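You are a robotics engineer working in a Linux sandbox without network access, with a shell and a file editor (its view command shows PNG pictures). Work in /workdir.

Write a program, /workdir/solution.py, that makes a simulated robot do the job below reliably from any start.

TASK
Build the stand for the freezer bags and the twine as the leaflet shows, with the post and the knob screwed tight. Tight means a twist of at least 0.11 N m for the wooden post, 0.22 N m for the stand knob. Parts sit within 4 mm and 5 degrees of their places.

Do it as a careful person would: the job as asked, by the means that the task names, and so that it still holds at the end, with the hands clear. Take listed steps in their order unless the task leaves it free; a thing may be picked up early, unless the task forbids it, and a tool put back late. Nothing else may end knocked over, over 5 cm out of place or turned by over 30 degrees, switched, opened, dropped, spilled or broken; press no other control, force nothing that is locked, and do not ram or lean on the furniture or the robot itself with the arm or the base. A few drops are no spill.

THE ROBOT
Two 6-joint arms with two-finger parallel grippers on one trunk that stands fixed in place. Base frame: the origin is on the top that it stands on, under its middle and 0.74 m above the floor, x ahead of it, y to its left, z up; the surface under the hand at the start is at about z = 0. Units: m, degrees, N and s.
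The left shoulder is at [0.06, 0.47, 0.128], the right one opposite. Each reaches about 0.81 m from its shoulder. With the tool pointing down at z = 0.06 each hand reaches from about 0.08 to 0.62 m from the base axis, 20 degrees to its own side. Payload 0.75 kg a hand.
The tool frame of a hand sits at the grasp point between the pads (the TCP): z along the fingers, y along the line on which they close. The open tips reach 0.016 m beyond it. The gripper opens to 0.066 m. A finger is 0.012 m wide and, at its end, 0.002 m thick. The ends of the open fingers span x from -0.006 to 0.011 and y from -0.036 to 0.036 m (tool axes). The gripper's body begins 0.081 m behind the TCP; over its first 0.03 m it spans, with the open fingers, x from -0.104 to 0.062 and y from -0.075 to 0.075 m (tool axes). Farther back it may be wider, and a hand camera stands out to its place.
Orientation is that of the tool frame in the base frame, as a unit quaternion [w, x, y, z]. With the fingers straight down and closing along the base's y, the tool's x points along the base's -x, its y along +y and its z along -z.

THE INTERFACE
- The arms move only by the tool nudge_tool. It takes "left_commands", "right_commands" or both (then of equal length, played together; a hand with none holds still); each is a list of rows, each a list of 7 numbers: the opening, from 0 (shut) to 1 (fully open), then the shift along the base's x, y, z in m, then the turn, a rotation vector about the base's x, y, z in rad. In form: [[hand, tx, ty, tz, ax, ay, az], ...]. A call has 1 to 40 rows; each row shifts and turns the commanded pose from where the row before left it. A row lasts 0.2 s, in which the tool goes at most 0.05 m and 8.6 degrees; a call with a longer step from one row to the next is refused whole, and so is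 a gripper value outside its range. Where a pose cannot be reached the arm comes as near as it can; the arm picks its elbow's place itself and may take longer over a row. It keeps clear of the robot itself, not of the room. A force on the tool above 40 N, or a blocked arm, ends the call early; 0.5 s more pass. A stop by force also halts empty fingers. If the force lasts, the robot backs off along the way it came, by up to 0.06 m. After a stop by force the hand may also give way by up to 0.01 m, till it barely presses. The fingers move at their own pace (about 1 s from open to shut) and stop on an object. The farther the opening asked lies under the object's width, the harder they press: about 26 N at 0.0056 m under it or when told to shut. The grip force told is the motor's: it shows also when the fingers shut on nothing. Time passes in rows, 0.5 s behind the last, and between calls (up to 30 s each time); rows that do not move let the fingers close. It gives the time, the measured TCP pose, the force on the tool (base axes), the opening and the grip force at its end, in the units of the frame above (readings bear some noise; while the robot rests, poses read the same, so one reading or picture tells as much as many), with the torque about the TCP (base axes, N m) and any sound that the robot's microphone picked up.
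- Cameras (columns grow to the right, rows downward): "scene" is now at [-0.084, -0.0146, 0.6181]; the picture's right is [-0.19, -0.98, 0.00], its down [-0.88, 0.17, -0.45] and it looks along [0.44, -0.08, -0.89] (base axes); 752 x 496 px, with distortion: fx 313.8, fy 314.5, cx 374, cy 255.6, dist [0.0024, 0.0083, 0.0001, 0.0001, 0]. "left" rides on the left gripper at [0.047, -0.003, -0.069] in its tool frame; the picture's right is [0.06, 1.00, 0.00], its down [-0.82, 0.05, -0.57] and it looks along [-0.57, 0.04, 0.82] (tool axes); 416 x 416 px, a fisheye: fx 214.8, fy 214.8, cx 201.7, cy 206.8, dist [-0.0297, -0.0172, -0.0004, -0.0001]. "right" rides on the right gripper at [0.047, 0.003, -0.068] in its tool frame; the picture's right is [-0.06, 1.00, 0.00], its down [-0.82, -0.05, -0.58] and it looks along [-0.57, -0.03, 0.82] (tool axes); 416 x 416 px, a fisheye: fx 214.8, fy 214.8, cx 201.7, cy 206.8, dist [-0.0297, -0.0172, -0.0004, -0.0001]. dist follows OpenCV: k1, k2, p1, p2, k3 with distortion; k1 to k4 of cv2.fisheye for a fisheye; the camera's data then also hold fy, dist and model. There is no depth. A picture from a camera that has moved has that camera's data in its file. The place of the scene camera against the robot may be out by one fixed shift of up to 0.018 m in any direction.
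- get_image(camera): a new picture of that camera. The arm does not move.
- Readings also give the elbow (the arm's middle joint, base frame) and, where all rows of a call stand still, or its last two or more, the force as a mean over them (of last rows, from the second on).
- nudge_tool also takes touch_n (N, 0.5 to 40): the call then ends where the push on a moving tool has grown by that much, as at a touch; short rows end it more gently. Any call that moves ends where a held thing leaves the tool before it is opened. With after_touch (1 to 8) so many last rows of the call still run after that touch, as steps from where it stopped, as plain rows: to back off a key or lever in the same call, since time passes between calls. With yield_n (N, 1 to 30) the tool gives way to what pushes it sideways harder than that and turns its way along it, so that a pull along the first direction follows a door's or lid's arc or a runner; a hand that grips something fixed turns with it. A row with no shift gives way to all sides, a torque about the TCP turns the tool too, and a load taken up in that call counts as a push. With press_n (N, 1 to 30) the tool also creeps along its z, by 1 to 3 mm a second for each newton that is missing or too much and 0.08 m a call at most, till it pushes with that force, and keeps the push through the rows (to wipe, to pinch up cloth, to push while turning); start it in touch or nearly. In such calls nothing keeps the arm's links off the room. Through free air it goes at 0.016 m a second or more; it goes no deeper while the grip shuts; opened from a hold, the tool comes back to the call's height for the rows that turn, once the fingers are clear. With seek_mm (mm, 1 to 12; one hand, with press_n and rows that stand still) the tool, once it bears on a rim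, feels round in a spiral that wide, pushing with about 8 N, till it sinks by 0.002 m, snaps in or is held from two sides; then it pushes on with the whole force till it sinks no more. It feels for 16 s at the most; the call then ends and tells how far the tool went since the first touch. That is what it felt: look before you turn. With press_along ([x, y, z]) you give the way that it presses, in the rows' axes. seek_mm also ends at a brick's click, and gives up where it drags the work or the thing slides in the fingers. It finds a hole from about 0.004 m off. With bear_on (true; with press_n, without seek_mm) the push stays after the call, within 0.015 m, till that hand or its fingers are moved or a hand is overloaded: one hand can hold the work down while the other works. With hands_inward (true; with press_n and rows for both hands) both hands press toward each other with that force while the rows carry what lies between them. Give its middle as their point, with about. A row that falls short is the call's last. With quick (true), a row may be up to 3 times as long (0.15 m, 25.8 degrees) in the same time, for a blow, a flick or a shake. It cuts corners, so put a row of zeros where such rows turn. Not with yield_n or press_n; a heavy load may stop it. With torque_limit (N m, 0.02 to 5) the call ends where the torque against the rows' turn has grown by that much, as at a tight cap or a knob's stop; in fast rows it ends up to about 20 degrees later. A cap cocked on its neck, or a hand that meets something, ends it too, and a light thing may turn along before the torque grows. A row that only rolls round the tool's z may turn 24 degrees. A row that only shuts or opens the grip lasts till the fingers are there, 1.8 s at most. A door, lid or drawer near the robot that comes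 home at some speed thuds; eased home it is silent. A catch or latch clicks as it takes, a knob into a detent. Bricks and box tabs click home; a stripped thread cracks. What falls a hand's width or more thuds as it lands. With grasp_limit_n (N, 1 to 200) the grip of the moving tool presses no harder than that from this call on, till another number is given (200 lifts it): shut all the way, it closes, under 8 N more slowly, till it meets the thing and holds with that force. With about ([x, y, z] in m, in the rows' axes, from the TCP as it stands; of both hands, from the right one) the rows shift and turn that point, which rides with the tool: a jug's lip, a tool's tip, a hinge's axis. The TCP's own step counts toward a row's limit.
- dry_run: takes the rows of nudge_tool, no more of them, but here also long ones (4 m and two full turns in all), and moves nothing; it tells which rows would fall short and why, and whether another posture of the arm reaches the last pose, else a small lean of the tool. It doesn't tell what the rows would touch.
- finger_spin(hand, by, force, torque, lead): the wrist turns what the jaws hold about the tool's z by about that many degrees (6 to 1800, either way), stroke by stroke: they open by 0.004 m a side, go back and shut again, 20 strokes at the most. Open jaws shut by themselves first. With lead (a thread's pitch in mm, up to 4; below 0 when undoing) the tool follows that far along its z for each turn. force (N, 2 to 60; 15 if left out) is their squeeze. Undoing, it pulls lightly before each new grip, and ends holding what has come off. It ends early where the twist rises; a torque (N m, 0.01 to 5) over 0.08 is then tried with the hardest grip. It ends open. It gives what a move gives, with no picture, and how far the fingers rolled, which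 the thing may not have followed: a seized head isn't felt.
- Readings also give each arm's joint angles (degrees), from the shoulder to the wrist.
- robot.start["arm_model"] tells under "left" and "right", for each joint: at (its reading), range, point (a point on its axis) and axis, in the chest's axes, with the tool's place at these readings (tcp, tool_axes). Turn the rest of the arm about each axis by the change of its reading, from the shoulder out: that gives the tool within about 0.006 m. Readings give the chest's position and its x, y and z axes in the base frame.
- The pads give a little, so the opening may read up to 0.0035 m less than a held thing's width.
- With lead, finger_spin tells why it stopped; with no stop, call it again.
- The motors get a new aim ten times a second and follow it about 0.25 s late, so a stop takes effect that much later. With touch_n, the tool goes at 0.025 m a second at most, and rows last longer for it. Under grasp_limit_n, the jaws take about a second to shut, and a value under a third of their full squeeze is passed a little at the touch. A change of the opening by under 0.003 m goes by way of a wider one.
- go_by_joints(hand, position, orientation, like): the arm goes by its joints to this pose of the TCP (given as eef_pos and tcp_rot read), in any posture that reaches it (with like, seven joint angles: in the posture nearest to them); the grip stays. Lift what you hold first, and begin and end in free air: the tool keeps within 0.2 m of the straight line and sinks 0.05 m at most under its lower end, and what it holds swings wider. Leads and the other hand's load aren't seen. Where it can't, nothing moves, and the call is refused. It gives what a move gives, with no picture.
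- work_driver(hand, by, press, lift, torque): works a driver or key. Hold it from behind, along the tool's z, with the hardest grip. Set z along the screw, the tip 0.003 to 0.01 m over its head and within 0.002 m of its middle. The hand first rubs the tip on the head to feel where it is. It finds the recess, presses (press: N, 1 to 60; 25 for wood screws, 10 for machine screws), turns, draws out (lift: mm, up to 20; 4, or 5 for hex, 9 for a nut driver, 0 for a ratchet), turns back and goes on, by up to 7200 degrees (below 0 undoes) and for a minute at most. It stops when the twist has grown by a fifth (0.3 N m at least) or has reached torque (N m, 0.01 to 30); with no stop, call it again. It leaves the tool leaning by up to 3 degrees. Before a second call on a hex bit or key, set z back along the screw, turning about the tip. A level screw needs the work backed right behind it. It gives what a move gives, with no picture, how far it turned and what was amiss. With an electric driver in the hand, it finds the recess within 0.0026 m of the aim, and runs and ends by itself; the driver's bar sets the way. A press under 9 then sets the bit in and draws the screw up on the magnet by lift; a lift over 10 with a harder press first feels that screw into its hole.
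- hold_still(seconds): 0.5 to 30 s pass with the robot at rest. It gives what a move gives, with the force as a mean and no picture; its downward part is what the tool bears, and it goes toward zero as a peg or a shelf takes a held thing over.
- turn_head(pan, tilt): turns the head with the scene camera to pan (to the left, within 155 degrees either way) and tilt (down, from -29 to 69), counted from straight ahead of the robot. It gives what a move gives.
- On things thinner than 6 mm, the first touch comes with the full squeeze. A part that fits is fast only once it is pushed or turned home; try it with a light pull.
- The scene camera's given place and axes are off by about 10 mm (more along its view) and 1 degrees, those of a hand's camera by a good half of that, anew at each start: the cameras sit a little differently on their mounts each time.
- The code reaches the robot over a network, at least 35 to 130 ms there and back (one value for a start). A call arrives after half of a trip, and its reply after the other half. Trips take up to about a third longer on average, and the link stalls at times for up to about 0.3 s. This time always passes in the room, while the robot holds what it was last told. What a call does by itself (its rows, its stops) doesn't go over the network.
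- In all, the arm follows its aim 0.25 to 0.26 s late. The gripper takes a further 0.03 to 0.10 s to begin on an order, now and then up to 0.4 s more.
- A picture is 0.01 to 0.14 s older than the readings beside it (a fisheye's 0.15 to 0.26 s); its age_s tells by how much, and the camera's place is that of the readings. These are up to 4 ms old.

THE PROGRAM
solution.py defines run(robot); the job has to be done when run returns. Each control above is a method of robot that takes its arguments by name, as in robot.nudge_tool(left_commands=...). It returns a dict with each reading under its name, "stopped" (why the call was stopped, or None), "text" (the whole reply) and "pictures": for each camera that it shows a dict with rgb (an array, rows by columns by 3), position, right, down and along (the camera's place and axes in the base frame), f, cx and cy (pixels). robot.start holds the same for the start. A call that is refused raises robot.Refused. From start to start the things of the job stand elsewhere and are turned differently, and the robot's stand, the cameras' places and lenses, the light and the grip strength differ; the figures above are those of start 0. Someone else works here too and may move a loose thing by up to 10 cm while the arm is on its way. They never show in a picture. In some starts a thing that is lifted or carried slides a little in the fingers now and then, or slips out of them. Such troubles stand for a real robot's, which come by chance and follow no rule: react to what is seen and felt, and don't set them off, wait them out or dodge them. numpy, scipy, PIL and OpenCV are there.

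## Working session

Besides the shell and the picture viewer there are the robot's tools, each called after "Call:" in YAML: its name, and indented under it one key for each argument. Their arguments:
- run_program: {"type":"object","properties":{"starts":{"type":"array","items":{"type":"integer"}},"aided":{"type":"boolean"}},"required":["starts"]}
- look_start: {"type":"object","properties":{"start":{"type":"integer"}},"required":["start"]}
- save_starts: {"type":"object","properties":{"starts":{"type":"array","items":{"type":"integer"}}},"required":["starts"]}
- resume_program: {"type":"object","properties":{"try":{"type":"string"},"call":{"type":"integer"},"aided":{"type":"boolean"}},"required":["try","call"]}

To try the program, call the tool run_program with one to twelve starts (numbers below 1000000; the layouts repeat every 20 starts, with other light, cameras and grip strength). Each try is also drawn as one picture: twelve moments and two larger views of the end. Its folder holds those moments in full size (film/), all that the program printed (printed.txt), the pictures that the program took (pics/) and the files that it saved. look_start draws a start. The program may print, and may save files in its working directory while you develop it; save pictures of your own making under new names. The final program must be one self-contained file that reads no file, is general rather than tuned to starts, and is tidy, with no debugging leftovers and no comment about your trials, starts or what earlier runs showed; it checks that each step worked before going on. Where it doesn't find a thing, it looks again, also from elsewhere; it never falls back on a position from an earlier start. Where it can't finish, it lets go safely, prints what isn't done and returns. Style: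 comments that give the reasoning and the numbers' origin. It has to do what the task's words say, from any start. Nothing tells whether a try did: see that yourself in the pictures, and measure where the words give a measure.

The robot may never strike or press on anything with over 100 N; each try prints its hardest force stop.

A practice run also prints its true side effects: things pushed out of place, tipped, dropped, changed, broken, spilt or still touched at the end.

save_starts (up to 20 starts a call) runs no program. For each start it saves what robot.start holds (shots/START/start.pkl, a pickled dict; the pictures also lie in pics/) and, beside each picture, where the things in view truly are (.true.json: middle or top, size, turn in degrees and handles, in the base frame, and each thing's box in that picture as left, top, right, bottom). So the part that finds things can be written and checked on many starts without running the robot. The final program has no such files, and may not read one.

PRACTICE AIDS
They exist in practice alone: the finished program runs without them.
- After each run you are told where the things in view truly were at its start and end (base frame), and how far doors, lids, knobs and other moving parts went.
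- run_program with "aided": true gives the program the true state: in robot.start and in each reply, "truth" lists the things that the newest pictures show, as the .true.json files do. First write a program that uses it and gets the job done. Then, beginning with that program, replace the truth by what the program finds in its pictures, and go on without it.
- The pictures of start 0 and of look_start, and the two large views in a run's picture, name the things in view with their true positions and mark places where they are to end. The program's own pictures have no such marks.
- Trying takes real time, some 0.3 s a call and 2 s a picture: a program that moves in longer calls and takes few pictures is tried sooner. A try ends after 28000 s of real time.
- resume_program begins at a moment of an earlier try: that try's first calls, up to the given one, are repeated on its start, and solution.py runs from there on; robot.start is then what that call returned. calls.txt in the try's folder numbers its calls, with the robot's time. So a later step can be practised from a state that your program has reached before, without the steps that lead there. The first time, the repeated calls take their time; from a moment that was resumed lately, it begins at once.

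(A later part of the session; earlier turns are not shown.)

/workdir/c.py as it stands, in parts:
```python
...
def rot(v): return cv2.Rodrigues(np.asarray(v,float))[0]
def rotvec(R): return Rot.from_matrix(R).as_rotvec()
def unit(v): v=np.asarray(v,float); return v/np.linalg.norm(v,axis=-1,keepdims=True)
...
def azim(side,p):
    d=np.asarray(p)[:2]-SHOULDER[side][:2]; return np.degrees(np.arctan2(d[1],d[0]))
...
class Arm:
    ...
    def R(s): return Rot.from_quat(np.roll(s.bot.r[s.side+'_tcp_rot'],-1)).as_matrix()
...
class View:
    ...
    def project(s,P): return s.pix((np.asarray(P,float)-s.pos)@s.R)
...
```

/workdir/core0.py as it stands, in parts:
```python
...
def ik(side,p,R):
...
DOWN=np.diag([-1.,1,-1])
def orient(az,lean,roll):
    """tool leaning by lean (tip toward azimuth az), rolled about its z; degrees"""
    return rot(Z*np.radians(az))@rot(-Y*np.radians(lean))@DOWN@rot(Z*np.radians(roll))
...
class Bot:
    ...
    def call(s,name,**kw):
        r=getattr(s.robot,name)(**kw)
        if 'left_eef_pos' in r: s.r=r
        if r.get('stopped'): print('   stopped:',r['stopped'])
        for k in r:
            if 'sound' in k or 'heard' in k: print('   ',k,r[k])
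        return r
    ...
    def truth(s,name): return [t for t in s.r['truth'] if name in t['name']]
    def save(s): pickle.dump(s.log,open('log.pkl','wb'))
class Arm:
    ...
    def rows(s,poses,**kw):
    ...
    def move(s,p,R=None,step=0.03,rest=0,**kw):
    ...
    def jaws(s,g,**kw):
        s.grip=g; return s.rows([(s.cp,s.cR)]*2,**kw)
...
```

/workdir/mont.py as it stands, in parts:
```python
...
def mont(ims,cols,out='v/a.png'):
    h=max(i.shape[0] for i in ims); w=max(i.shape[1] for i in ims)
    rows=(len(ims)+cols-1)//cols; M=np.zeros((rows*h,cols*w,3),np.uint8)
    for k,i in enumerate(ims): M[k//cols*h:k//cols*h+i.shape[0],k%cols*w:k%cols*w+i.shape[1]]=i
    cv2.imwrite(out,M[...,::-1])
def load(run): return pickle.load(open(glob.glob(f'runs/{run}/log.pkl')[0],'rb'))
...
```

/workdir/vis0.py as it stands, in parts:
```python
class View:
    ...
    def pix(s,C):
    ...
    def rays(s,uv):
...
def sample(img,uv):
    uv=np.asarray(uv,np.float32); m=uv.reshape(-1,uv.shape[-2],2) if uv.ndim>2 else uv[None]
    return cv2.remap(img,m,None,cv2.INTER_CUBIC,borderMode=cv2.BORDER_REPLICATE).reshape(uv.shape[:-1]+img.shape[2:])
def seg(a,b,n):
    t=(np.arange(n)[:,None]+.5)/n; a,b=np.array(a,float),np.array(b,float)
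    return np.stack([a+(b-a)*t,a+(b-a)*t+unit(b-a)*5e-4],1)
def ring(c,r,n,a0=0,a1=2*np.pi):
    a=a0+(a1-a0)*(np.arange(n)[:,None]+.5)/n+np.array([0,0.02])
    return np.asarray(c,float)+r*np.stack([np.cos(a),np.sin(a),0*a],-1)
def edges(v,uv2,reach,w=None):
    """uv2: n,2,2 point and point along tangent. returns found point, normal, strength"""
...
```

View /workdir/v/a.png

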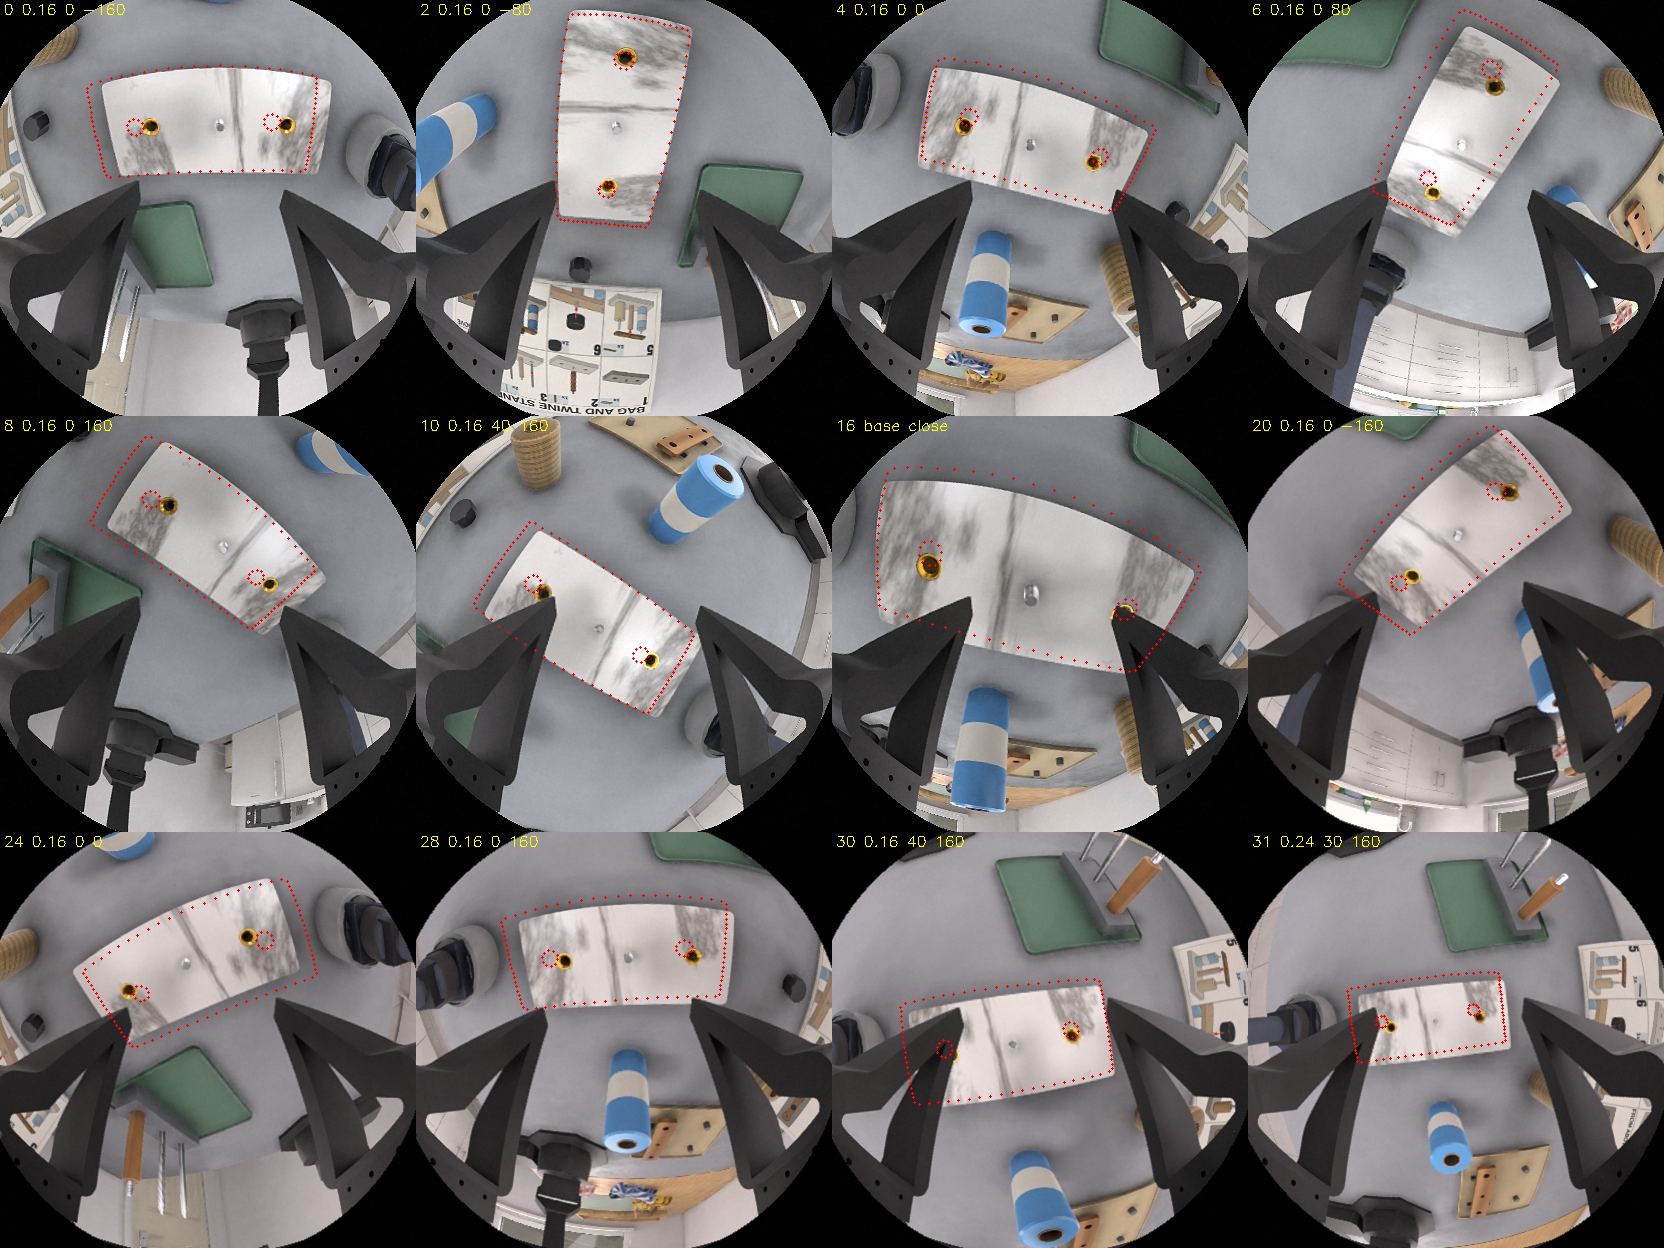

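```bash
cd /workdir; cat >> vis0.py <<'EOF'
def fit(v,model,x,sig,reaches=(5,3,2,2),w=None,x0=None,mask=None):
    """model(x)->uv2"""
    x=np.array(x,float); sig=np.array(sig,float); x0=x.copy() if x0 is None else x0
    for reach in reaches:
        uv2=model(x); q,n,g=edges(v,uv2,reach,w)
        ok=np.clip((g-0.02)/0.06,0,1)*(np.linalg.norm(q-v.c,axis=1)<226)*((q>2)&(q<413)).all(1)
        if mask is not None: ok*=sample(mask,q)<.5
        for it in range(3):
            u=model(x)[:,0]; e=((q-u)*n).sum(1)
            J=np.stack([((model(x+d*1e-3*sig)[:,0]-u)*n).sum(1)/1e-3 for d in np.eye(len(x))],1)
            W=ok/(1+(e/(reach/3))**2)**2/0.5**2
            H=J.T@(J*W[:,None])+np.eye(len(x))
            x=x+sig*np.linalg.solve(H,J.T@(W*e)-(x-x0)/sig)
    e=((q-model(x)[:,0])*n).sum(1)
    return x,e,ok,np.sqrt(np.diag(np.linalg.inv(H)))*sig,q,n
def shift_search(v,uv2,reach,w):
    u=uv2[:,0]; t=unit(uv2[:,1]-u); n=np.stack([-t[:,1],t[:,0]],-1)
    b=cv2.GaussianBlur(v.log,(0,0),1.5)
    d=np.stack(np.meshgrid(*[np.arange(-reach,reach+1,2)]*2),-1).reshape(-1,1,2)
    g=((sample(b,u+d+3*n)-sample(b,u+d-3*n))*w).sum(-1)
    return d[np.clip(g,-.1,.3).sum(1).argmax(),0]
EOF
cat core0.py vis0.py > c.py
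cat > t1.py <<'EOF'
from c import *; from mont import *
c=[[.108,.052],[-.108,.052],[-.108,-.052],[.108,-.052]]
def geom(g):
    c=np.array([[1,1],[-1,1],[-1,-1],[1,-1]])*[.108+g[0],.052+g[1]]
    return np.concatenate([seg([*c[k-1],.028],[*c[k],.028],[20,40][k%2])[1:-1] for k in range(4)]+[ring([x*(.064+g[2]),0,.028],.009+g[3],16) for x in(-1,1)])
W=np.array([unit([1,1,1])]*112+[unit([1,.5,-1.5])]*32)*-1
out={}
for run in ['005_start0','005_start19']:
  log=load(run)
  B=[t for t in log[0]['truth'] if 'marble' in t['name']][0]
  Rb=rot(Z*np.radians(B['yaw'])); pb=np.array(B['centre'])*[1,1,0]
  ims=[]
  for i in list(range(18))+list(range(20,36)):
    v=View(log[i]['pic']); a=v.rgb.copy()
    dark=cv2.dilate(cv2.morphologyEx((v.rgb.max(2)<85).astype(np.uint8),cv2.MORPH_OPEN,np.ones((7,7))),np.ones((7,7))).astype(np.float32)
    dark[:170]=0
    model=lambda x:v.pix((geom([0,0,*x[6:]])@Rb.T+pb-v.pos-x[:3])@rot(x[3:6])@v.R)
    x=np.zeros(8); uv=model(x); d=shift_search(v,uv,30,W); m=uv[:,0].mean(0)
    x[3:6]=np.cross(v.rays(m+d),v.rays(m))
    x,e,ok,sd,q,n=fit(v,model,x,[.02]*3+[.1]*3+[.002]*2,(8,5,3,2,2),W,mask=dark)
    r=log[i]['r'];h=log[i]['cam'];R=Rot.from_quat(np.roll(r[h+'_tcp_rot'],-1)).as_matrix(); p=np.array(r[h+'_eef_pos'])
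    A=rot(Z*np.radians(azim(h,p)))
    dp=v.pos+x[:3]+rot(x[3:6])@(p-v.pos)-p
    print(i,h,f"{log[i]['tag']:14s}",(dp@A*1e3).round(1),np.degrees(x[3:6]@A).round(2),(x[6:]*1e3).round(2),'rms %.2f'%np.median(abs(e[ok>.5])),np.degrees(sd[3:6]).round(2))
    for u in model(x)[:,0]: cv2.circle(a,tuple(np.round(u).astype(int)),0,(255,0,0),-1)
    ims.append(big(a,1,f"{i} {log[i]['tag']}"))
    out[run,i]=(h,p,R,v.pos,v.R,v.pos+x[:3],rot(x[3:6])@v.R)
pickle.dump(out,open('v/poses.pkl','wb'))
EOF
python3 t1.py
```

```text
0 left 0.16 0 -160    [6.5 7.7 0.1] [ 2.66  0.48 -0.18] [ 0.72 -1.17] rms 0.13 [0.24 0.18 0.07]
1 left 0.16 0 -120    [ 6.6  2.5 -0.2] [ 2.39  0.4  -0.19] [-0.02 -2.14] rms 0.06 [0.26 0.17 0.06]
2 left 0.16 0 -80     [ 2.9 -1.7 -0.3] [ 2.3   0.35 -0.23] [ 0.32 -1.87] rms 0.13 [0.36 0.15 0.06]
3 left 0.16 0 -40     [-0.2 -2.3 -0.1] [ 2.18  1.38 -0.32] [ 0.16 -0.22] rms 0.11 [0.37 0.17 0.06]
4 left 0.16 0 0       [-5.3  0.3  0. ] [ 1.99  1.16 -0.36] [ 1.   -1.31] rms 0.10 [0.25 0.18 0.07]
5 left 0.16 0 40      [-7.6  5.9  0.1] [ 1.99  1.07 -0.26] [ 0.11 -1.81] rms 0.09 [0.27 0.2  0.07]
6 left 0.16 0 80      [-4.5  9.9  0.6] [ 2.42  1.63 -0.14] [ 0.1  -0.71] rms 0.09 [0.4  0.19 0.07]
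7 left 0.16 0 120     [-0.7 12.9  0.4] [ 2.5   1.28 -0.16] [ 0.23 -0.66] rms 0.12 [0.4  0.18 0.06]
8 left 0.16 0 160     [ 3.2 12.3  0.2] [ 2.26  1.01 -0.08] [ 0.03 -1.  ] rms 0.08 [0.31 0.21 0.07]
9 left 0.16 20 160    [ 6.7 11.1  0. ] [ 2.58  1.57 -0.67] [ 0.32 -1.52] rms 0.11 [0.51 0.2  0.06]
10 left 0.16 40 160    [5.6 7.  0.9] [ 2.44  0.81 -1.04] [ 0.4  -2.53] rms 0.10 [0.43 0.32 0.08]
11 left 0.24 30 160    [ 4.5 13.2  0.2] [ 2.07  0.74 -0.13] [ 0.46 -1.98] rms 0.11 [0.7  0.38 0.08]
12 left 0.24 0 160     [ 3.5 13.8 -0.3] [1.9  0.92 0.82] [ 0.24 -1.17] rms 0.11 [0.51 0.33 0.08]
13 left 0.16 0 160     [ 3.6 12.1  0.4] [ 2.55  0.84 -0.25] [ 0.41 -1.69] rms 0.09 [0.29 0.19 0.06]
14 left 0.16 0 80      [-4.4 10.   0.8] [ 2.51  1.73 -0.15] [ 0.09 -0.64] rms 0.05 [0.39 0.17 0.07]
15 left 0.16 0 0       [-5.7  0.5 -0. ] [ 2.01  1.07 -0.35] [ 1.06 -1.2 ] rms 0.08 [0.25 0.18 0.07]
16 left base close     [-5.6 -0.1  0.1] [ 1.81  1.25 -1.09] [-0.02 -0.22] rms 0.09 [0.14 0.12 0.05]
17 left socket close   [-6.5  0.3 -0.3] [ 1.87  0.78 -0.98] [ 0.32 -0.62] rms 0.11 [0.17 0.11 0.06]
20 right 0.16 0 -160    [-0.   3.2  7.9] [ 3.76 -1.79  0.76] [ 0.76 -1.73] rms 0.10 [0.33 0.19 0.07]
21 right 0.16 0 -120    [-1.2  3.1  6.8] [ 3.51 -1.77  0.98] [ 1.   -1.38] rms 0.15 [0.41 0.17 0.06]
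22 right 0.16 0 -80     [0.5 4.1 7.1] [ 3.32 -0.92  0.87] [ 0.46 -1.11] rms 0.12 [0.42 0.19 0.06]
23 right 0.16 0 -40     [0.7 4.2 7.3] [ 3.53 -0.66  0.79] [ 0.71 -1.59] rms 0.10 [0.28 0.2  0.07]
24 right 0.16 0 0       [0.3 5.  7. ] [ 3.71 -0.83  0.85] [ 0.94 -1.37] rms 0.08 [0.3  0.21 0.07]
25 right 0.16 0 40      [0.7 4.1 7.1] [ 4.15 -0.84  0.81] [ 0.87 -1.38] rms 0.12 [0.46 0.18 0.07]
26 right 0.16 0 80      [-0.2  4.4  6.6] [ 4.17 -1.51  0.81] [ 0.01 -2.09] rms 0.15 [0.39 0.17 0.06]
27 right 0.16 0 120     [-0.6  3.2  6.6] [ 4.38 -1.93  0.73] [ 0.97 -1.39] rms 0.10 [0.37 0.2  0.07]
28 right 0.16 0 160     [-0.4  2.7  6.6] [ 4.13 -1.85  0.75] [ 0.84 -1.6 ] rms 0.09 [0.3  0.23 0.07]
29 right 0.16 20 160    [-1.   1.3  7.2] [ 3.64 -2.29  0.33] [-0.39 -1.9 ] rms 0.10 [0.46 0.31 0.07]
30 right 0.16 40 160    [ 0.1 -2.4  7.2] [ 3.16 -2.05 -0.18] [ 0.06 -1.9 ] rms 0.13 [0.61 0.29 0.07]
31 right 0.24 30 160    [-1.6 -1.2  6.6] [ 3.54 -2.12  0.78] [-1.33 -3.77] rms 0.13 [0.79 0.38 0.08]
32 right 0.24 0 160     [-3.6  2.5  6.1] [ 3.69 -2.28  1.71] [-0.85 -3.66] rms 0.08 [0.5  0.34 0.09]
33 right 0.16 0 160     [-0.5  3.   6.6] [ 4.11 -1.94  0.77] [ 0.81 -1.56] rms 0.12 [0.28 0.23 0.07]
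34 right 0.16 0 80      [-0.4  4.5  6.7] [ 4.16 -1.6   0.81] [-0.05 -1.99] rms 0.15 [0.4  0.18 0.06]
35 right 0.16 0 0       [0.2 4.9 7.1] [ 3.74 -0.8   0.84] [ 0.95 -1.3 ] rms 0.08 [0.29 0.2  0.07]
0 left 0.16 0 -160    [-7.5 -4.   2.6] [2.55 0.34 0.63] [ 0.06 -2.27] rms 0.14 [0.29 0.19 0.07]
1 left 0.16 0 -120    [-10.1   2.    2.8] [2.59 0.25 0.58] [ 0.49 -2.1 ] rms 0.14 [0.4  0.2  0.07]
2 left 0.16 0 -80     [-7.   8.2  3. ] [2.63 0.75 0.59] [ 0.59 -2.04] rms 0.22 [0.36 0.22 0.06]
3 left 0.16 0 -40     [-0.2 12.4  2.6] [2.41 1.22 0.48] [ 0.51 -2.24] rms 0.18 [0.32 0.24 0.06]
4 left 0.16 0 0       [ 6.1 11.7  2.2] [2.4  1.18 0.49] [ 0.19 -1.88] rms 0.16 [0.3  0.24 0.07]
5 left 0.16 0 40      [8.8 7.1 1.3] [2.41 0.56 0.63] [ 0.3  -2.01] rms 0.17 [0.43 0.25 0.06]
6 left 0.16 0 80      [9.8 0.4 1.6] [2.42 0.68 0.67] [-0.04 -1.87] rms 0.16 [0.44 0.23 0.06]
7 left 0.16 0 120     [ 4.9 -4.7  1.7] [2.32 0.37 0.69] [ 0.38 -2.48] rms 0.19 [0.48 0.29 0.07]
8 left 0.16 0 160     [-3.2 -7.3  1.8] [ 2.65 -0.17  0.65] [ 0.3  -2.41] rms 0.14 [0.28 0.25 0.07]
9 left 0.16 20 160    [-2.2 -6.1  0.2] [1.87 0.64 0.16] [ 1.13 -1.73] rms 0.14 [0.46 0.25 0.06]
10 left 0.16 40 160    [ -2.1 -10.   -1.2] [ 1.98  0.96 -0.19] [-0.85 -1.34] rms 0.19 [0.91 0.46 0.09]
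11 left 0.24 30 160    [-7.1 -6.5 -2.1] [ 1.69 -0.68  0.56] [-1.03 -3.01] rms 0.19 [0.93 0.44 0.08]
12 left 0.24 0 160     [-4.7 -8.5  1.3] [ 2.47 -0.4   1.34] [-1.2  -3.38] rms 0.13 [0.48 0.4  0.09]
13 left 0.16 0 160     [-2.7 -7.2  2.2] [ 2.65 -0.02  0.6 ] [ 0.34 -2.87] rms 0.14 [0.25 0.23 0.07]
14 left 0.16 0 80      [9.5 0.2 1.6] [2.38 0.71 0.65] [-0.1  -1.94] rms 0.16 [0.38 0.21 0.06]
15 left 0.16 0 0       [ 5.8 11.7  2.1] [2.33 1.   0.52] [ 0.47 -1.99] rms 0.14 [0.3  0.22 0.07]
16 left base close     [ 5.5 12.1  3.1] [2.24 1.18 0.02] [ 0.24 -1.61] rms 0.11 [0.16 0.13 0.05]
17 left socket close   [ 6.  10.8  3.3] [2.65 1.32 0.13] [-0.28 -0.84] rms 0.10 [0.21 0.16 0.07]
20 right 0.16 0 -160    [ 2.1 -9.2  4.6] [-1.94  1.95  2.26] [ 0.17 -1.77] rms 0.13 [0.5  0.29 0.06]
21 right 0.16 0 -120    [ -2.  -10.1   5.3] [-1.89  2.12  2.26] [-0.33 -1.68] rms 0.15 [0.46 0.23 0.06]
22 right 0.16 0 -80     [-5.1 -8.6  5.4] [-1.46  2.48  2.27] [ 0.27 -2.28] rms 0.16 [0.37 0.25 0.07]
23 right 0.16 0 -40     [-6.3 -3.1  5.8] [-1.61  2.74  2.21] [ 0.18 -2.42] rms 0.12 [0.3  0.26 0.08]
24 right 0.16 0 0       [-5.6 -0.2  5.5] [-0.9   2.13  2.21] [ 0.31 -2.39] rms 0.13 [0.35 0.2  0.06]
25 right 0.16 0 40      [-2.9  1.7  4.8] [-0.84  1.42  2.25] [ 0.63 -1.91] rms 0.18 [0.38 0.2  0.06]
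26 right 0.16 0 80      [0.2 0.9 4.7] [-0.97  0.79  2.22] [ 0.5  -1.75] rms 0.18 [0.47 0.26 0.06]
27 right 0.16 0 120     [ 3.3 -3.9  5. ] [-0.88  0.71  2.12] [ 0.33 -2.07] rms 0.16 [0.27 0.24 0.07]
28 right 0.16 0 160     [ 4.4 -7.3  4.7] [-1.57  1.3   2.15] [ 0.38 -1.95] rms 0.13 [0.31 0.21 0.07]
29 right 0.16 20 160    [ 3.  -8.   4.9] [-1.53  0.98  2.33] [ 0.6  -1.96] rms 0.11 [0.4  0.37 0.07]
30 right 0.16 40 160    [ 2.4 -5.8  4.1] [-2.07  1.08  2.12] [ 1.17 -1.76] rms 0.11 [0.74 0.39 0.07]
31 right 0.24 30 160    [ 1.3 -9.5  3.2] [-1.67  0.71  1.9 ] [ 1.36 -2.59] rms 0.13 [0.84 0.54 0.08]
32 right 0.24 0 160     [ 4.4 -8.6  4.3] [-1.2   1.32  1.68] [ 0.68 -2.32] rms 0.13 [0.51 0.35 0.09]
33 right 0.16 0 160     [ 3.6 -7.2  5.1] [-1.5   1.08  2.19] [ 0.54 -1.68] rms 0.12 [0.29 0.19 0.07]
34 right 0.16 0 80      [-0.2 -0.4  5. ] [-0.67  0.57  2.2 ] [ 0.69 -2.23] rms 0.20 [0.46 0.26 0.06]
35 right 0.16 0 0       [-5.8 -0.1  5.3] [-1.01  2.1   2.23] [ 0.27 -2.45] rms 0.15 [0.4  0.21 0.07]
```

```bash
cd /workdir; cat > t2.py <<'EOF'
from c import *; from mont import *
ims=[]
for i in range(8):
    r=pickle.load(open(f'shots/{i}/start.pkl','rb'))
    for h in ('left','right'):
        v=View(r['pictures'][h]);R=Rot.from_quat(np.roll(r[h+'_tcp_rot'],-1)).as_matrix();p=np.array(r[h+'_eef_pos'])
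        if i<4: print(h,(v.pos-p)@R,np.degrees(rotvec(R.T@v.R)))
        a=v.rgb.copy()
        for y in(-.033,.033):
            cv2.circle(a,tuple(np.round(v.project(p+R@[0.005,y,.016])).astype(int)),2,(255,0,0),-1)
        if i<6: ims.append(big(a[120:],1,f'{i} {h}'))
mont(ims,4)
EOF
python3 t2.py
```

```text
left [ 0.0471 -0.0032 -0.068 ] [-28.0709 -26.4187  83.6697]
right [ 0.0466  0.002  -0.0676] [-26.7899 -28.6215  90.3503]
left [ 0.0467 -0.0026 -0.0681] [-28.1359 -26.3639  83.5101]
right [ 0.0504  0.0034 -0.0654] [-26.9193 -28.5204  90.1507]
left [ 0.0469 -0.003  -0.068 ] [-28.1712 -26.4073  83.6994]
right [ 0.0462  0.0026 -0.0676] [-26.9195 -28.5461  90.2045]
left [ 0.0469 -0.0026 -0.0679] [-28.0899 -26.3553  83.7145]
right [ 0.0471  0.0035 -0.0678] [-26.8782 -28.4936  90.3001]
```

View /workdir/v/a.png

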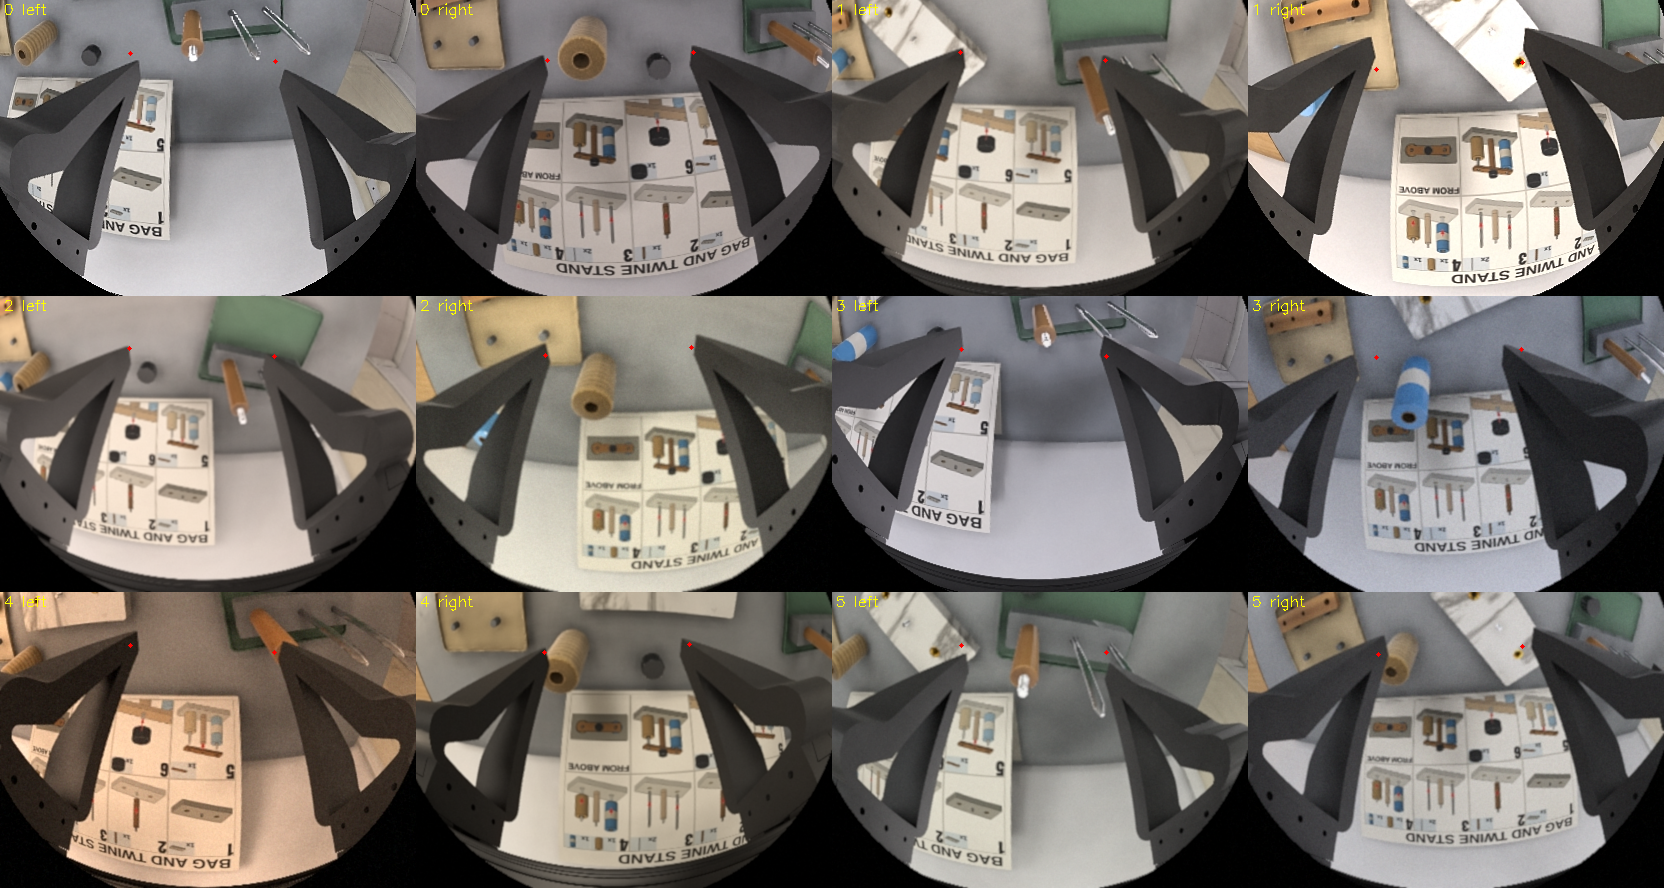

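```bash
cd /workdir; cat > t2.py <<'EOF'
from c import *; from mont import *
log=load('005_start0')
a=np.percentile(np.array([l['pic']['rgb'] for l in log if l['cam']=='right']).astype(float),60,axis=0)
a=(np.clip(a/170,0,1)**.7*255).astype(np.uint8)
b=big(a[150:],4.5)
for x in range(0,416,20):
    cv2.putText(b,str(x),(int((x+.5)*4.5)-12,12),0,.4,(255,0,0),1)
    for y in range(160,416,20): cv2.circle(b,(int((x+.5)*4.5),int((y-150+.5)*4.5)),1,(255,0,0),-1)
for y in range(160,416,20): cv2.putText(b,str(y),(930,int((y-150+.5)*4.5)+4),0,.4,(255,0,0),1)
mont([b],1)
EOF
python3 t2.py
```

```text
(no output)
```

View /workdir/v/a.png

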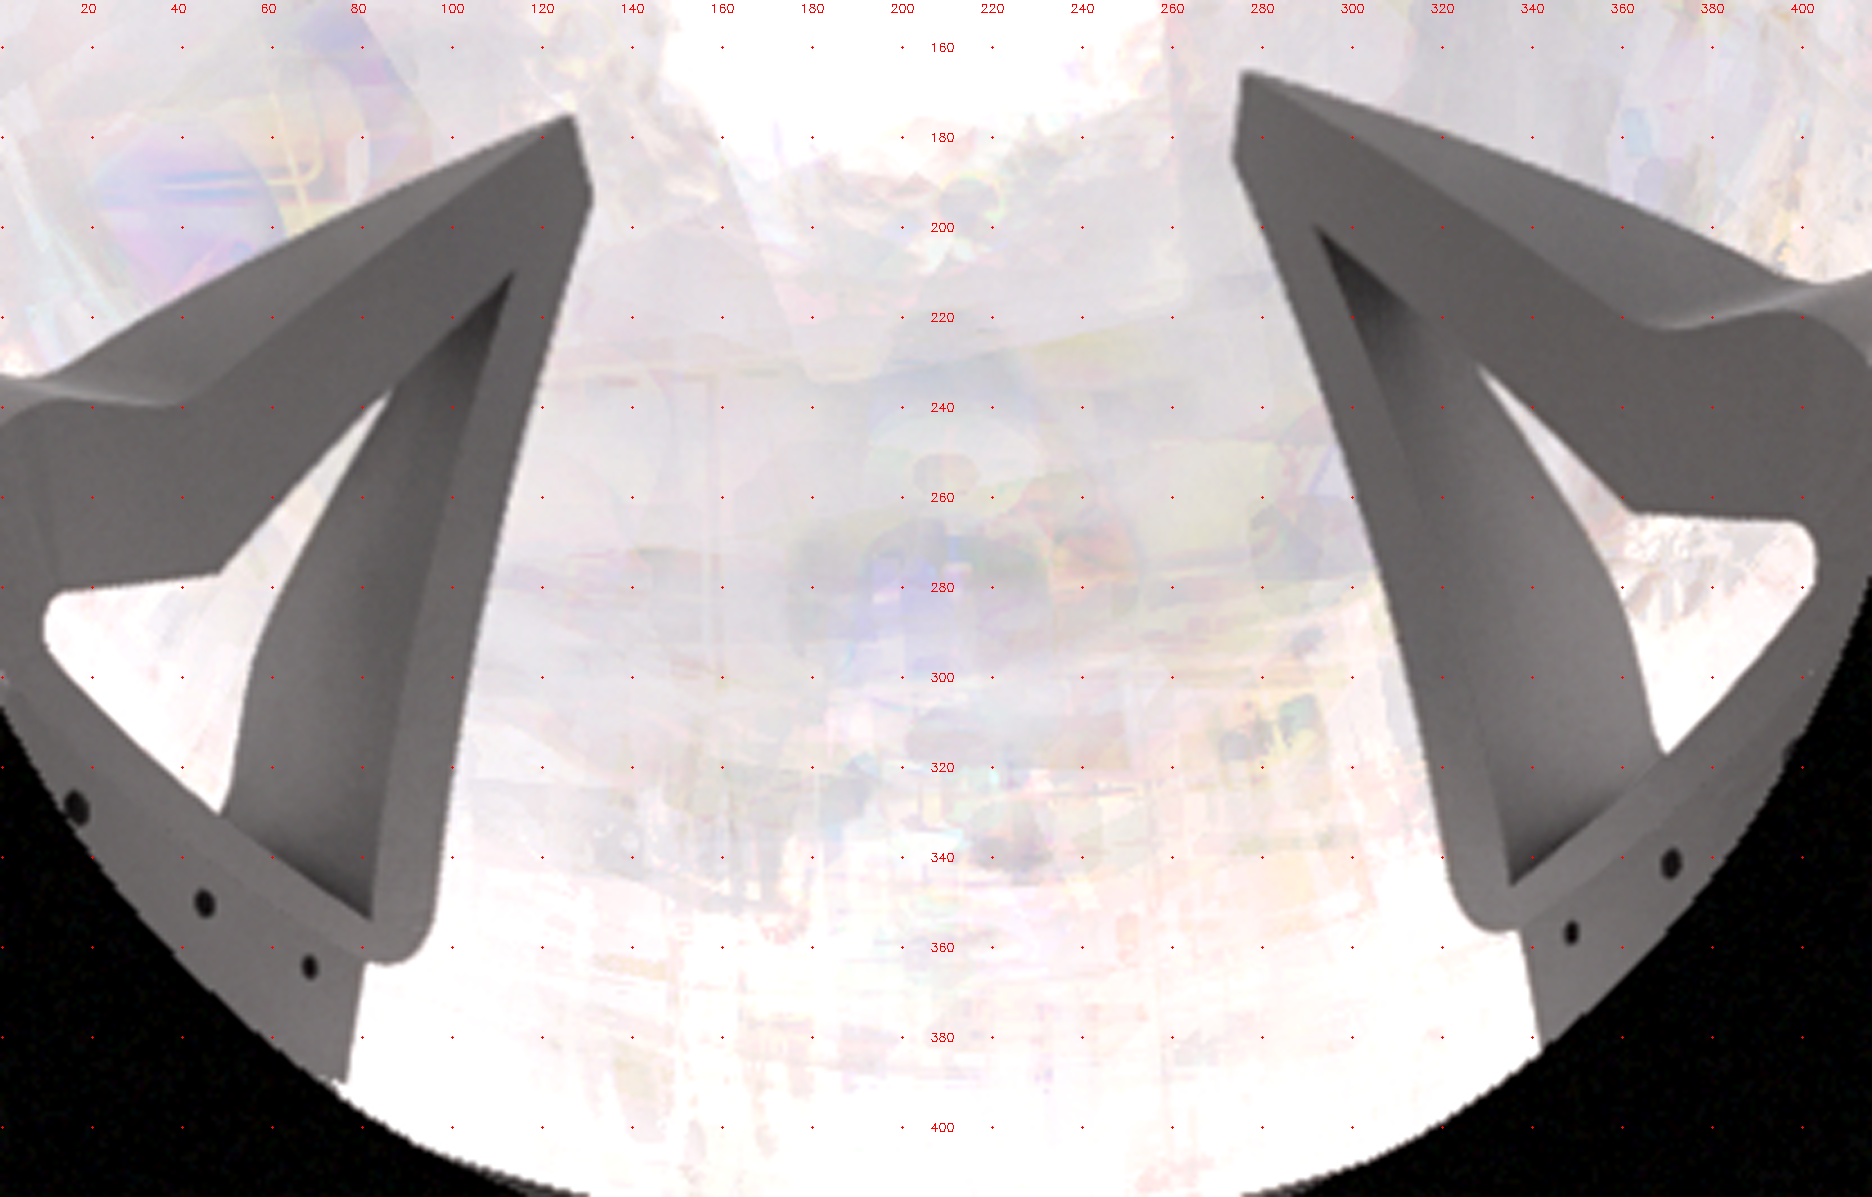

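```bash
cd /workdir; cat > e.py <<'EOF'
import sys
def run(robot):
    sys.stdout=open('out.txt','w')
    b=Bot(robot); L,R=b.left,b.right
    def show(tag,A=L):
        print(f'{tag:12s}',b.r['t'],((A.p-A.cp)*1e3).round(1),np.degrees(ik(A.side,A.p,A.R)-ik(A.side,A.cp,A.cR)).round(1),A.force)
    try:
        B=np.array(b.truth('marble')[0]['centre'])*[1,1,0]
        L.cR=DOWN
        R.move([0.3,-0.4,0.28]); az=azim('left',B)
        L.move(B+Z*0.24,orient(az,0,0)); show('arrive')
        for i in range(3): b.call('hold_still',seconds=1); show('hold')
        for i in range(2): L.rows([(L.cp,L.cR)]*3); show('zero rows')
        L.move(B+Z*0.16); show('down')
        for i in range(3): b.call('hold_still',seconds=1); show('hold')
        for i in range(2): L.rows([(L.cp,L.cR)]*3); show('zero rows')
        for r in (20,40,60,40,20,0):
            L.move(L.cp,orient(az,0,r)); show(f'roll {r}'); b.call('hold_still',seconds=1); show('hold')
        for d in (Z*.01,Z*.01,-Z*.01,-Z*.01,X*.01,X*.01,-X*.02,Y*.02,-Y*.02):
            L.move(L.cp+d); show(str(d*100)); 
        p=L.cp
        for amp in (.003,.006,.006):
            L.rows([(p+np.array([1,1,1])*amp*(-.75)**k,L.cR) for k in range(8)]+[(p,L.cR)]); show(f'dither {amp}')
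        for i in range(8):
            L.move(L.cp+(p-L.p)*.8); show('corr'); print('    err',(L.p-p)*1e3)
        for i in range(3): b.call('hold_still',seconds=3); show('hold')
        r=L.jaws(0); print(r['text'])
        L.move(B+Z*.08+Y*.03); show('above')
        r=L.move(B+Z*.03+Y*.03,step=.005,touch_n=4); print(r['text'],L.p)
        for i in range(2): L.rows([(L.cp,L.cR)]*3); show('zero rows')
        for i in range(8): L.move(L.cp-Z*.002); show('push'); print(L.p)
        for i in range(12): L.move(L.cp+Z*.003); show('up'); print(L.p)
    finally: b.save(); sys.stdout.flush()
EOF
cat core0.py e.py > solution.py
```

```text
(no output)
```

Call:
run_program:
  starts: [0]
  aided: true

```text
start 0: the program ran to its end; ended at 91 s after 73 calls; force stops 0; side effects: none; picture: runs/006_start0/film.png
truly, at the start (base frame, m): marble base middle [0.208, -0.012, 0.02], turned -177.0 degrees; pointed rod middle [0.341, 0.272, 0.093], turned -80.0 degrees; pointed rod middle [0.351, 0.219, 0.093], turned -80.0 degrees; freezer bag roll middle [0.209, -0.163, 0.065], turned -21.0 degrees; twine spool middle [0.383, -0.13, 0.05], turned -17.0 degrees; wooden yoke middle [0.273, -0.363, 0.021], turned -96.0 degrees; wooden post middle [0.362, 0.16, 0.085], turned 100.0 degrees; stand knob middle [0.438, -0.03, 0.012], turned 102.0 degrees; post tray middle [0.312, 0.208, 0.017], turned -80.0 degrees; bag stand leaflet middle [0.591, -0.084, 0.133], turned -91.0 degrees; refill tray middle [0.322, -0.368, 0.01], turned -96.0 degrees
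truly, at the end (base frame, m): marble base middle [0.208, -0.012, 0.02], turned -177.0 degrees; pointed rod middle [0.341, 0.272, 0.093], turned -80.0 degrees; pointed rod middle [0.351, 0.219, 0.093], turned -80.0 degrees; freezer bag roll middle [0.209, -0.163, 0.065], turned -21.0 degrees; twine spool middle [0.383, -0.13, 0.05], turned -17.0 degrees; wooden yoke middle [0.273, -0.363, 0.021], turned -96.0 degrees; wooden post middle [0.362, 0.16, 0.085], turned 100.0 degrees; stand knob middle [0.438, -0.03, 0.012], turned 102.0 degrees; post tray middle [0.312, 0.208, 0.017], turned -80.0 degrees; refill tray middle [0.322, -0.368, 0.01], turned -96.0 degrees; bag stand leaflet middle [0.591, -0.084, 0.133], turned -91.0 degrees
```

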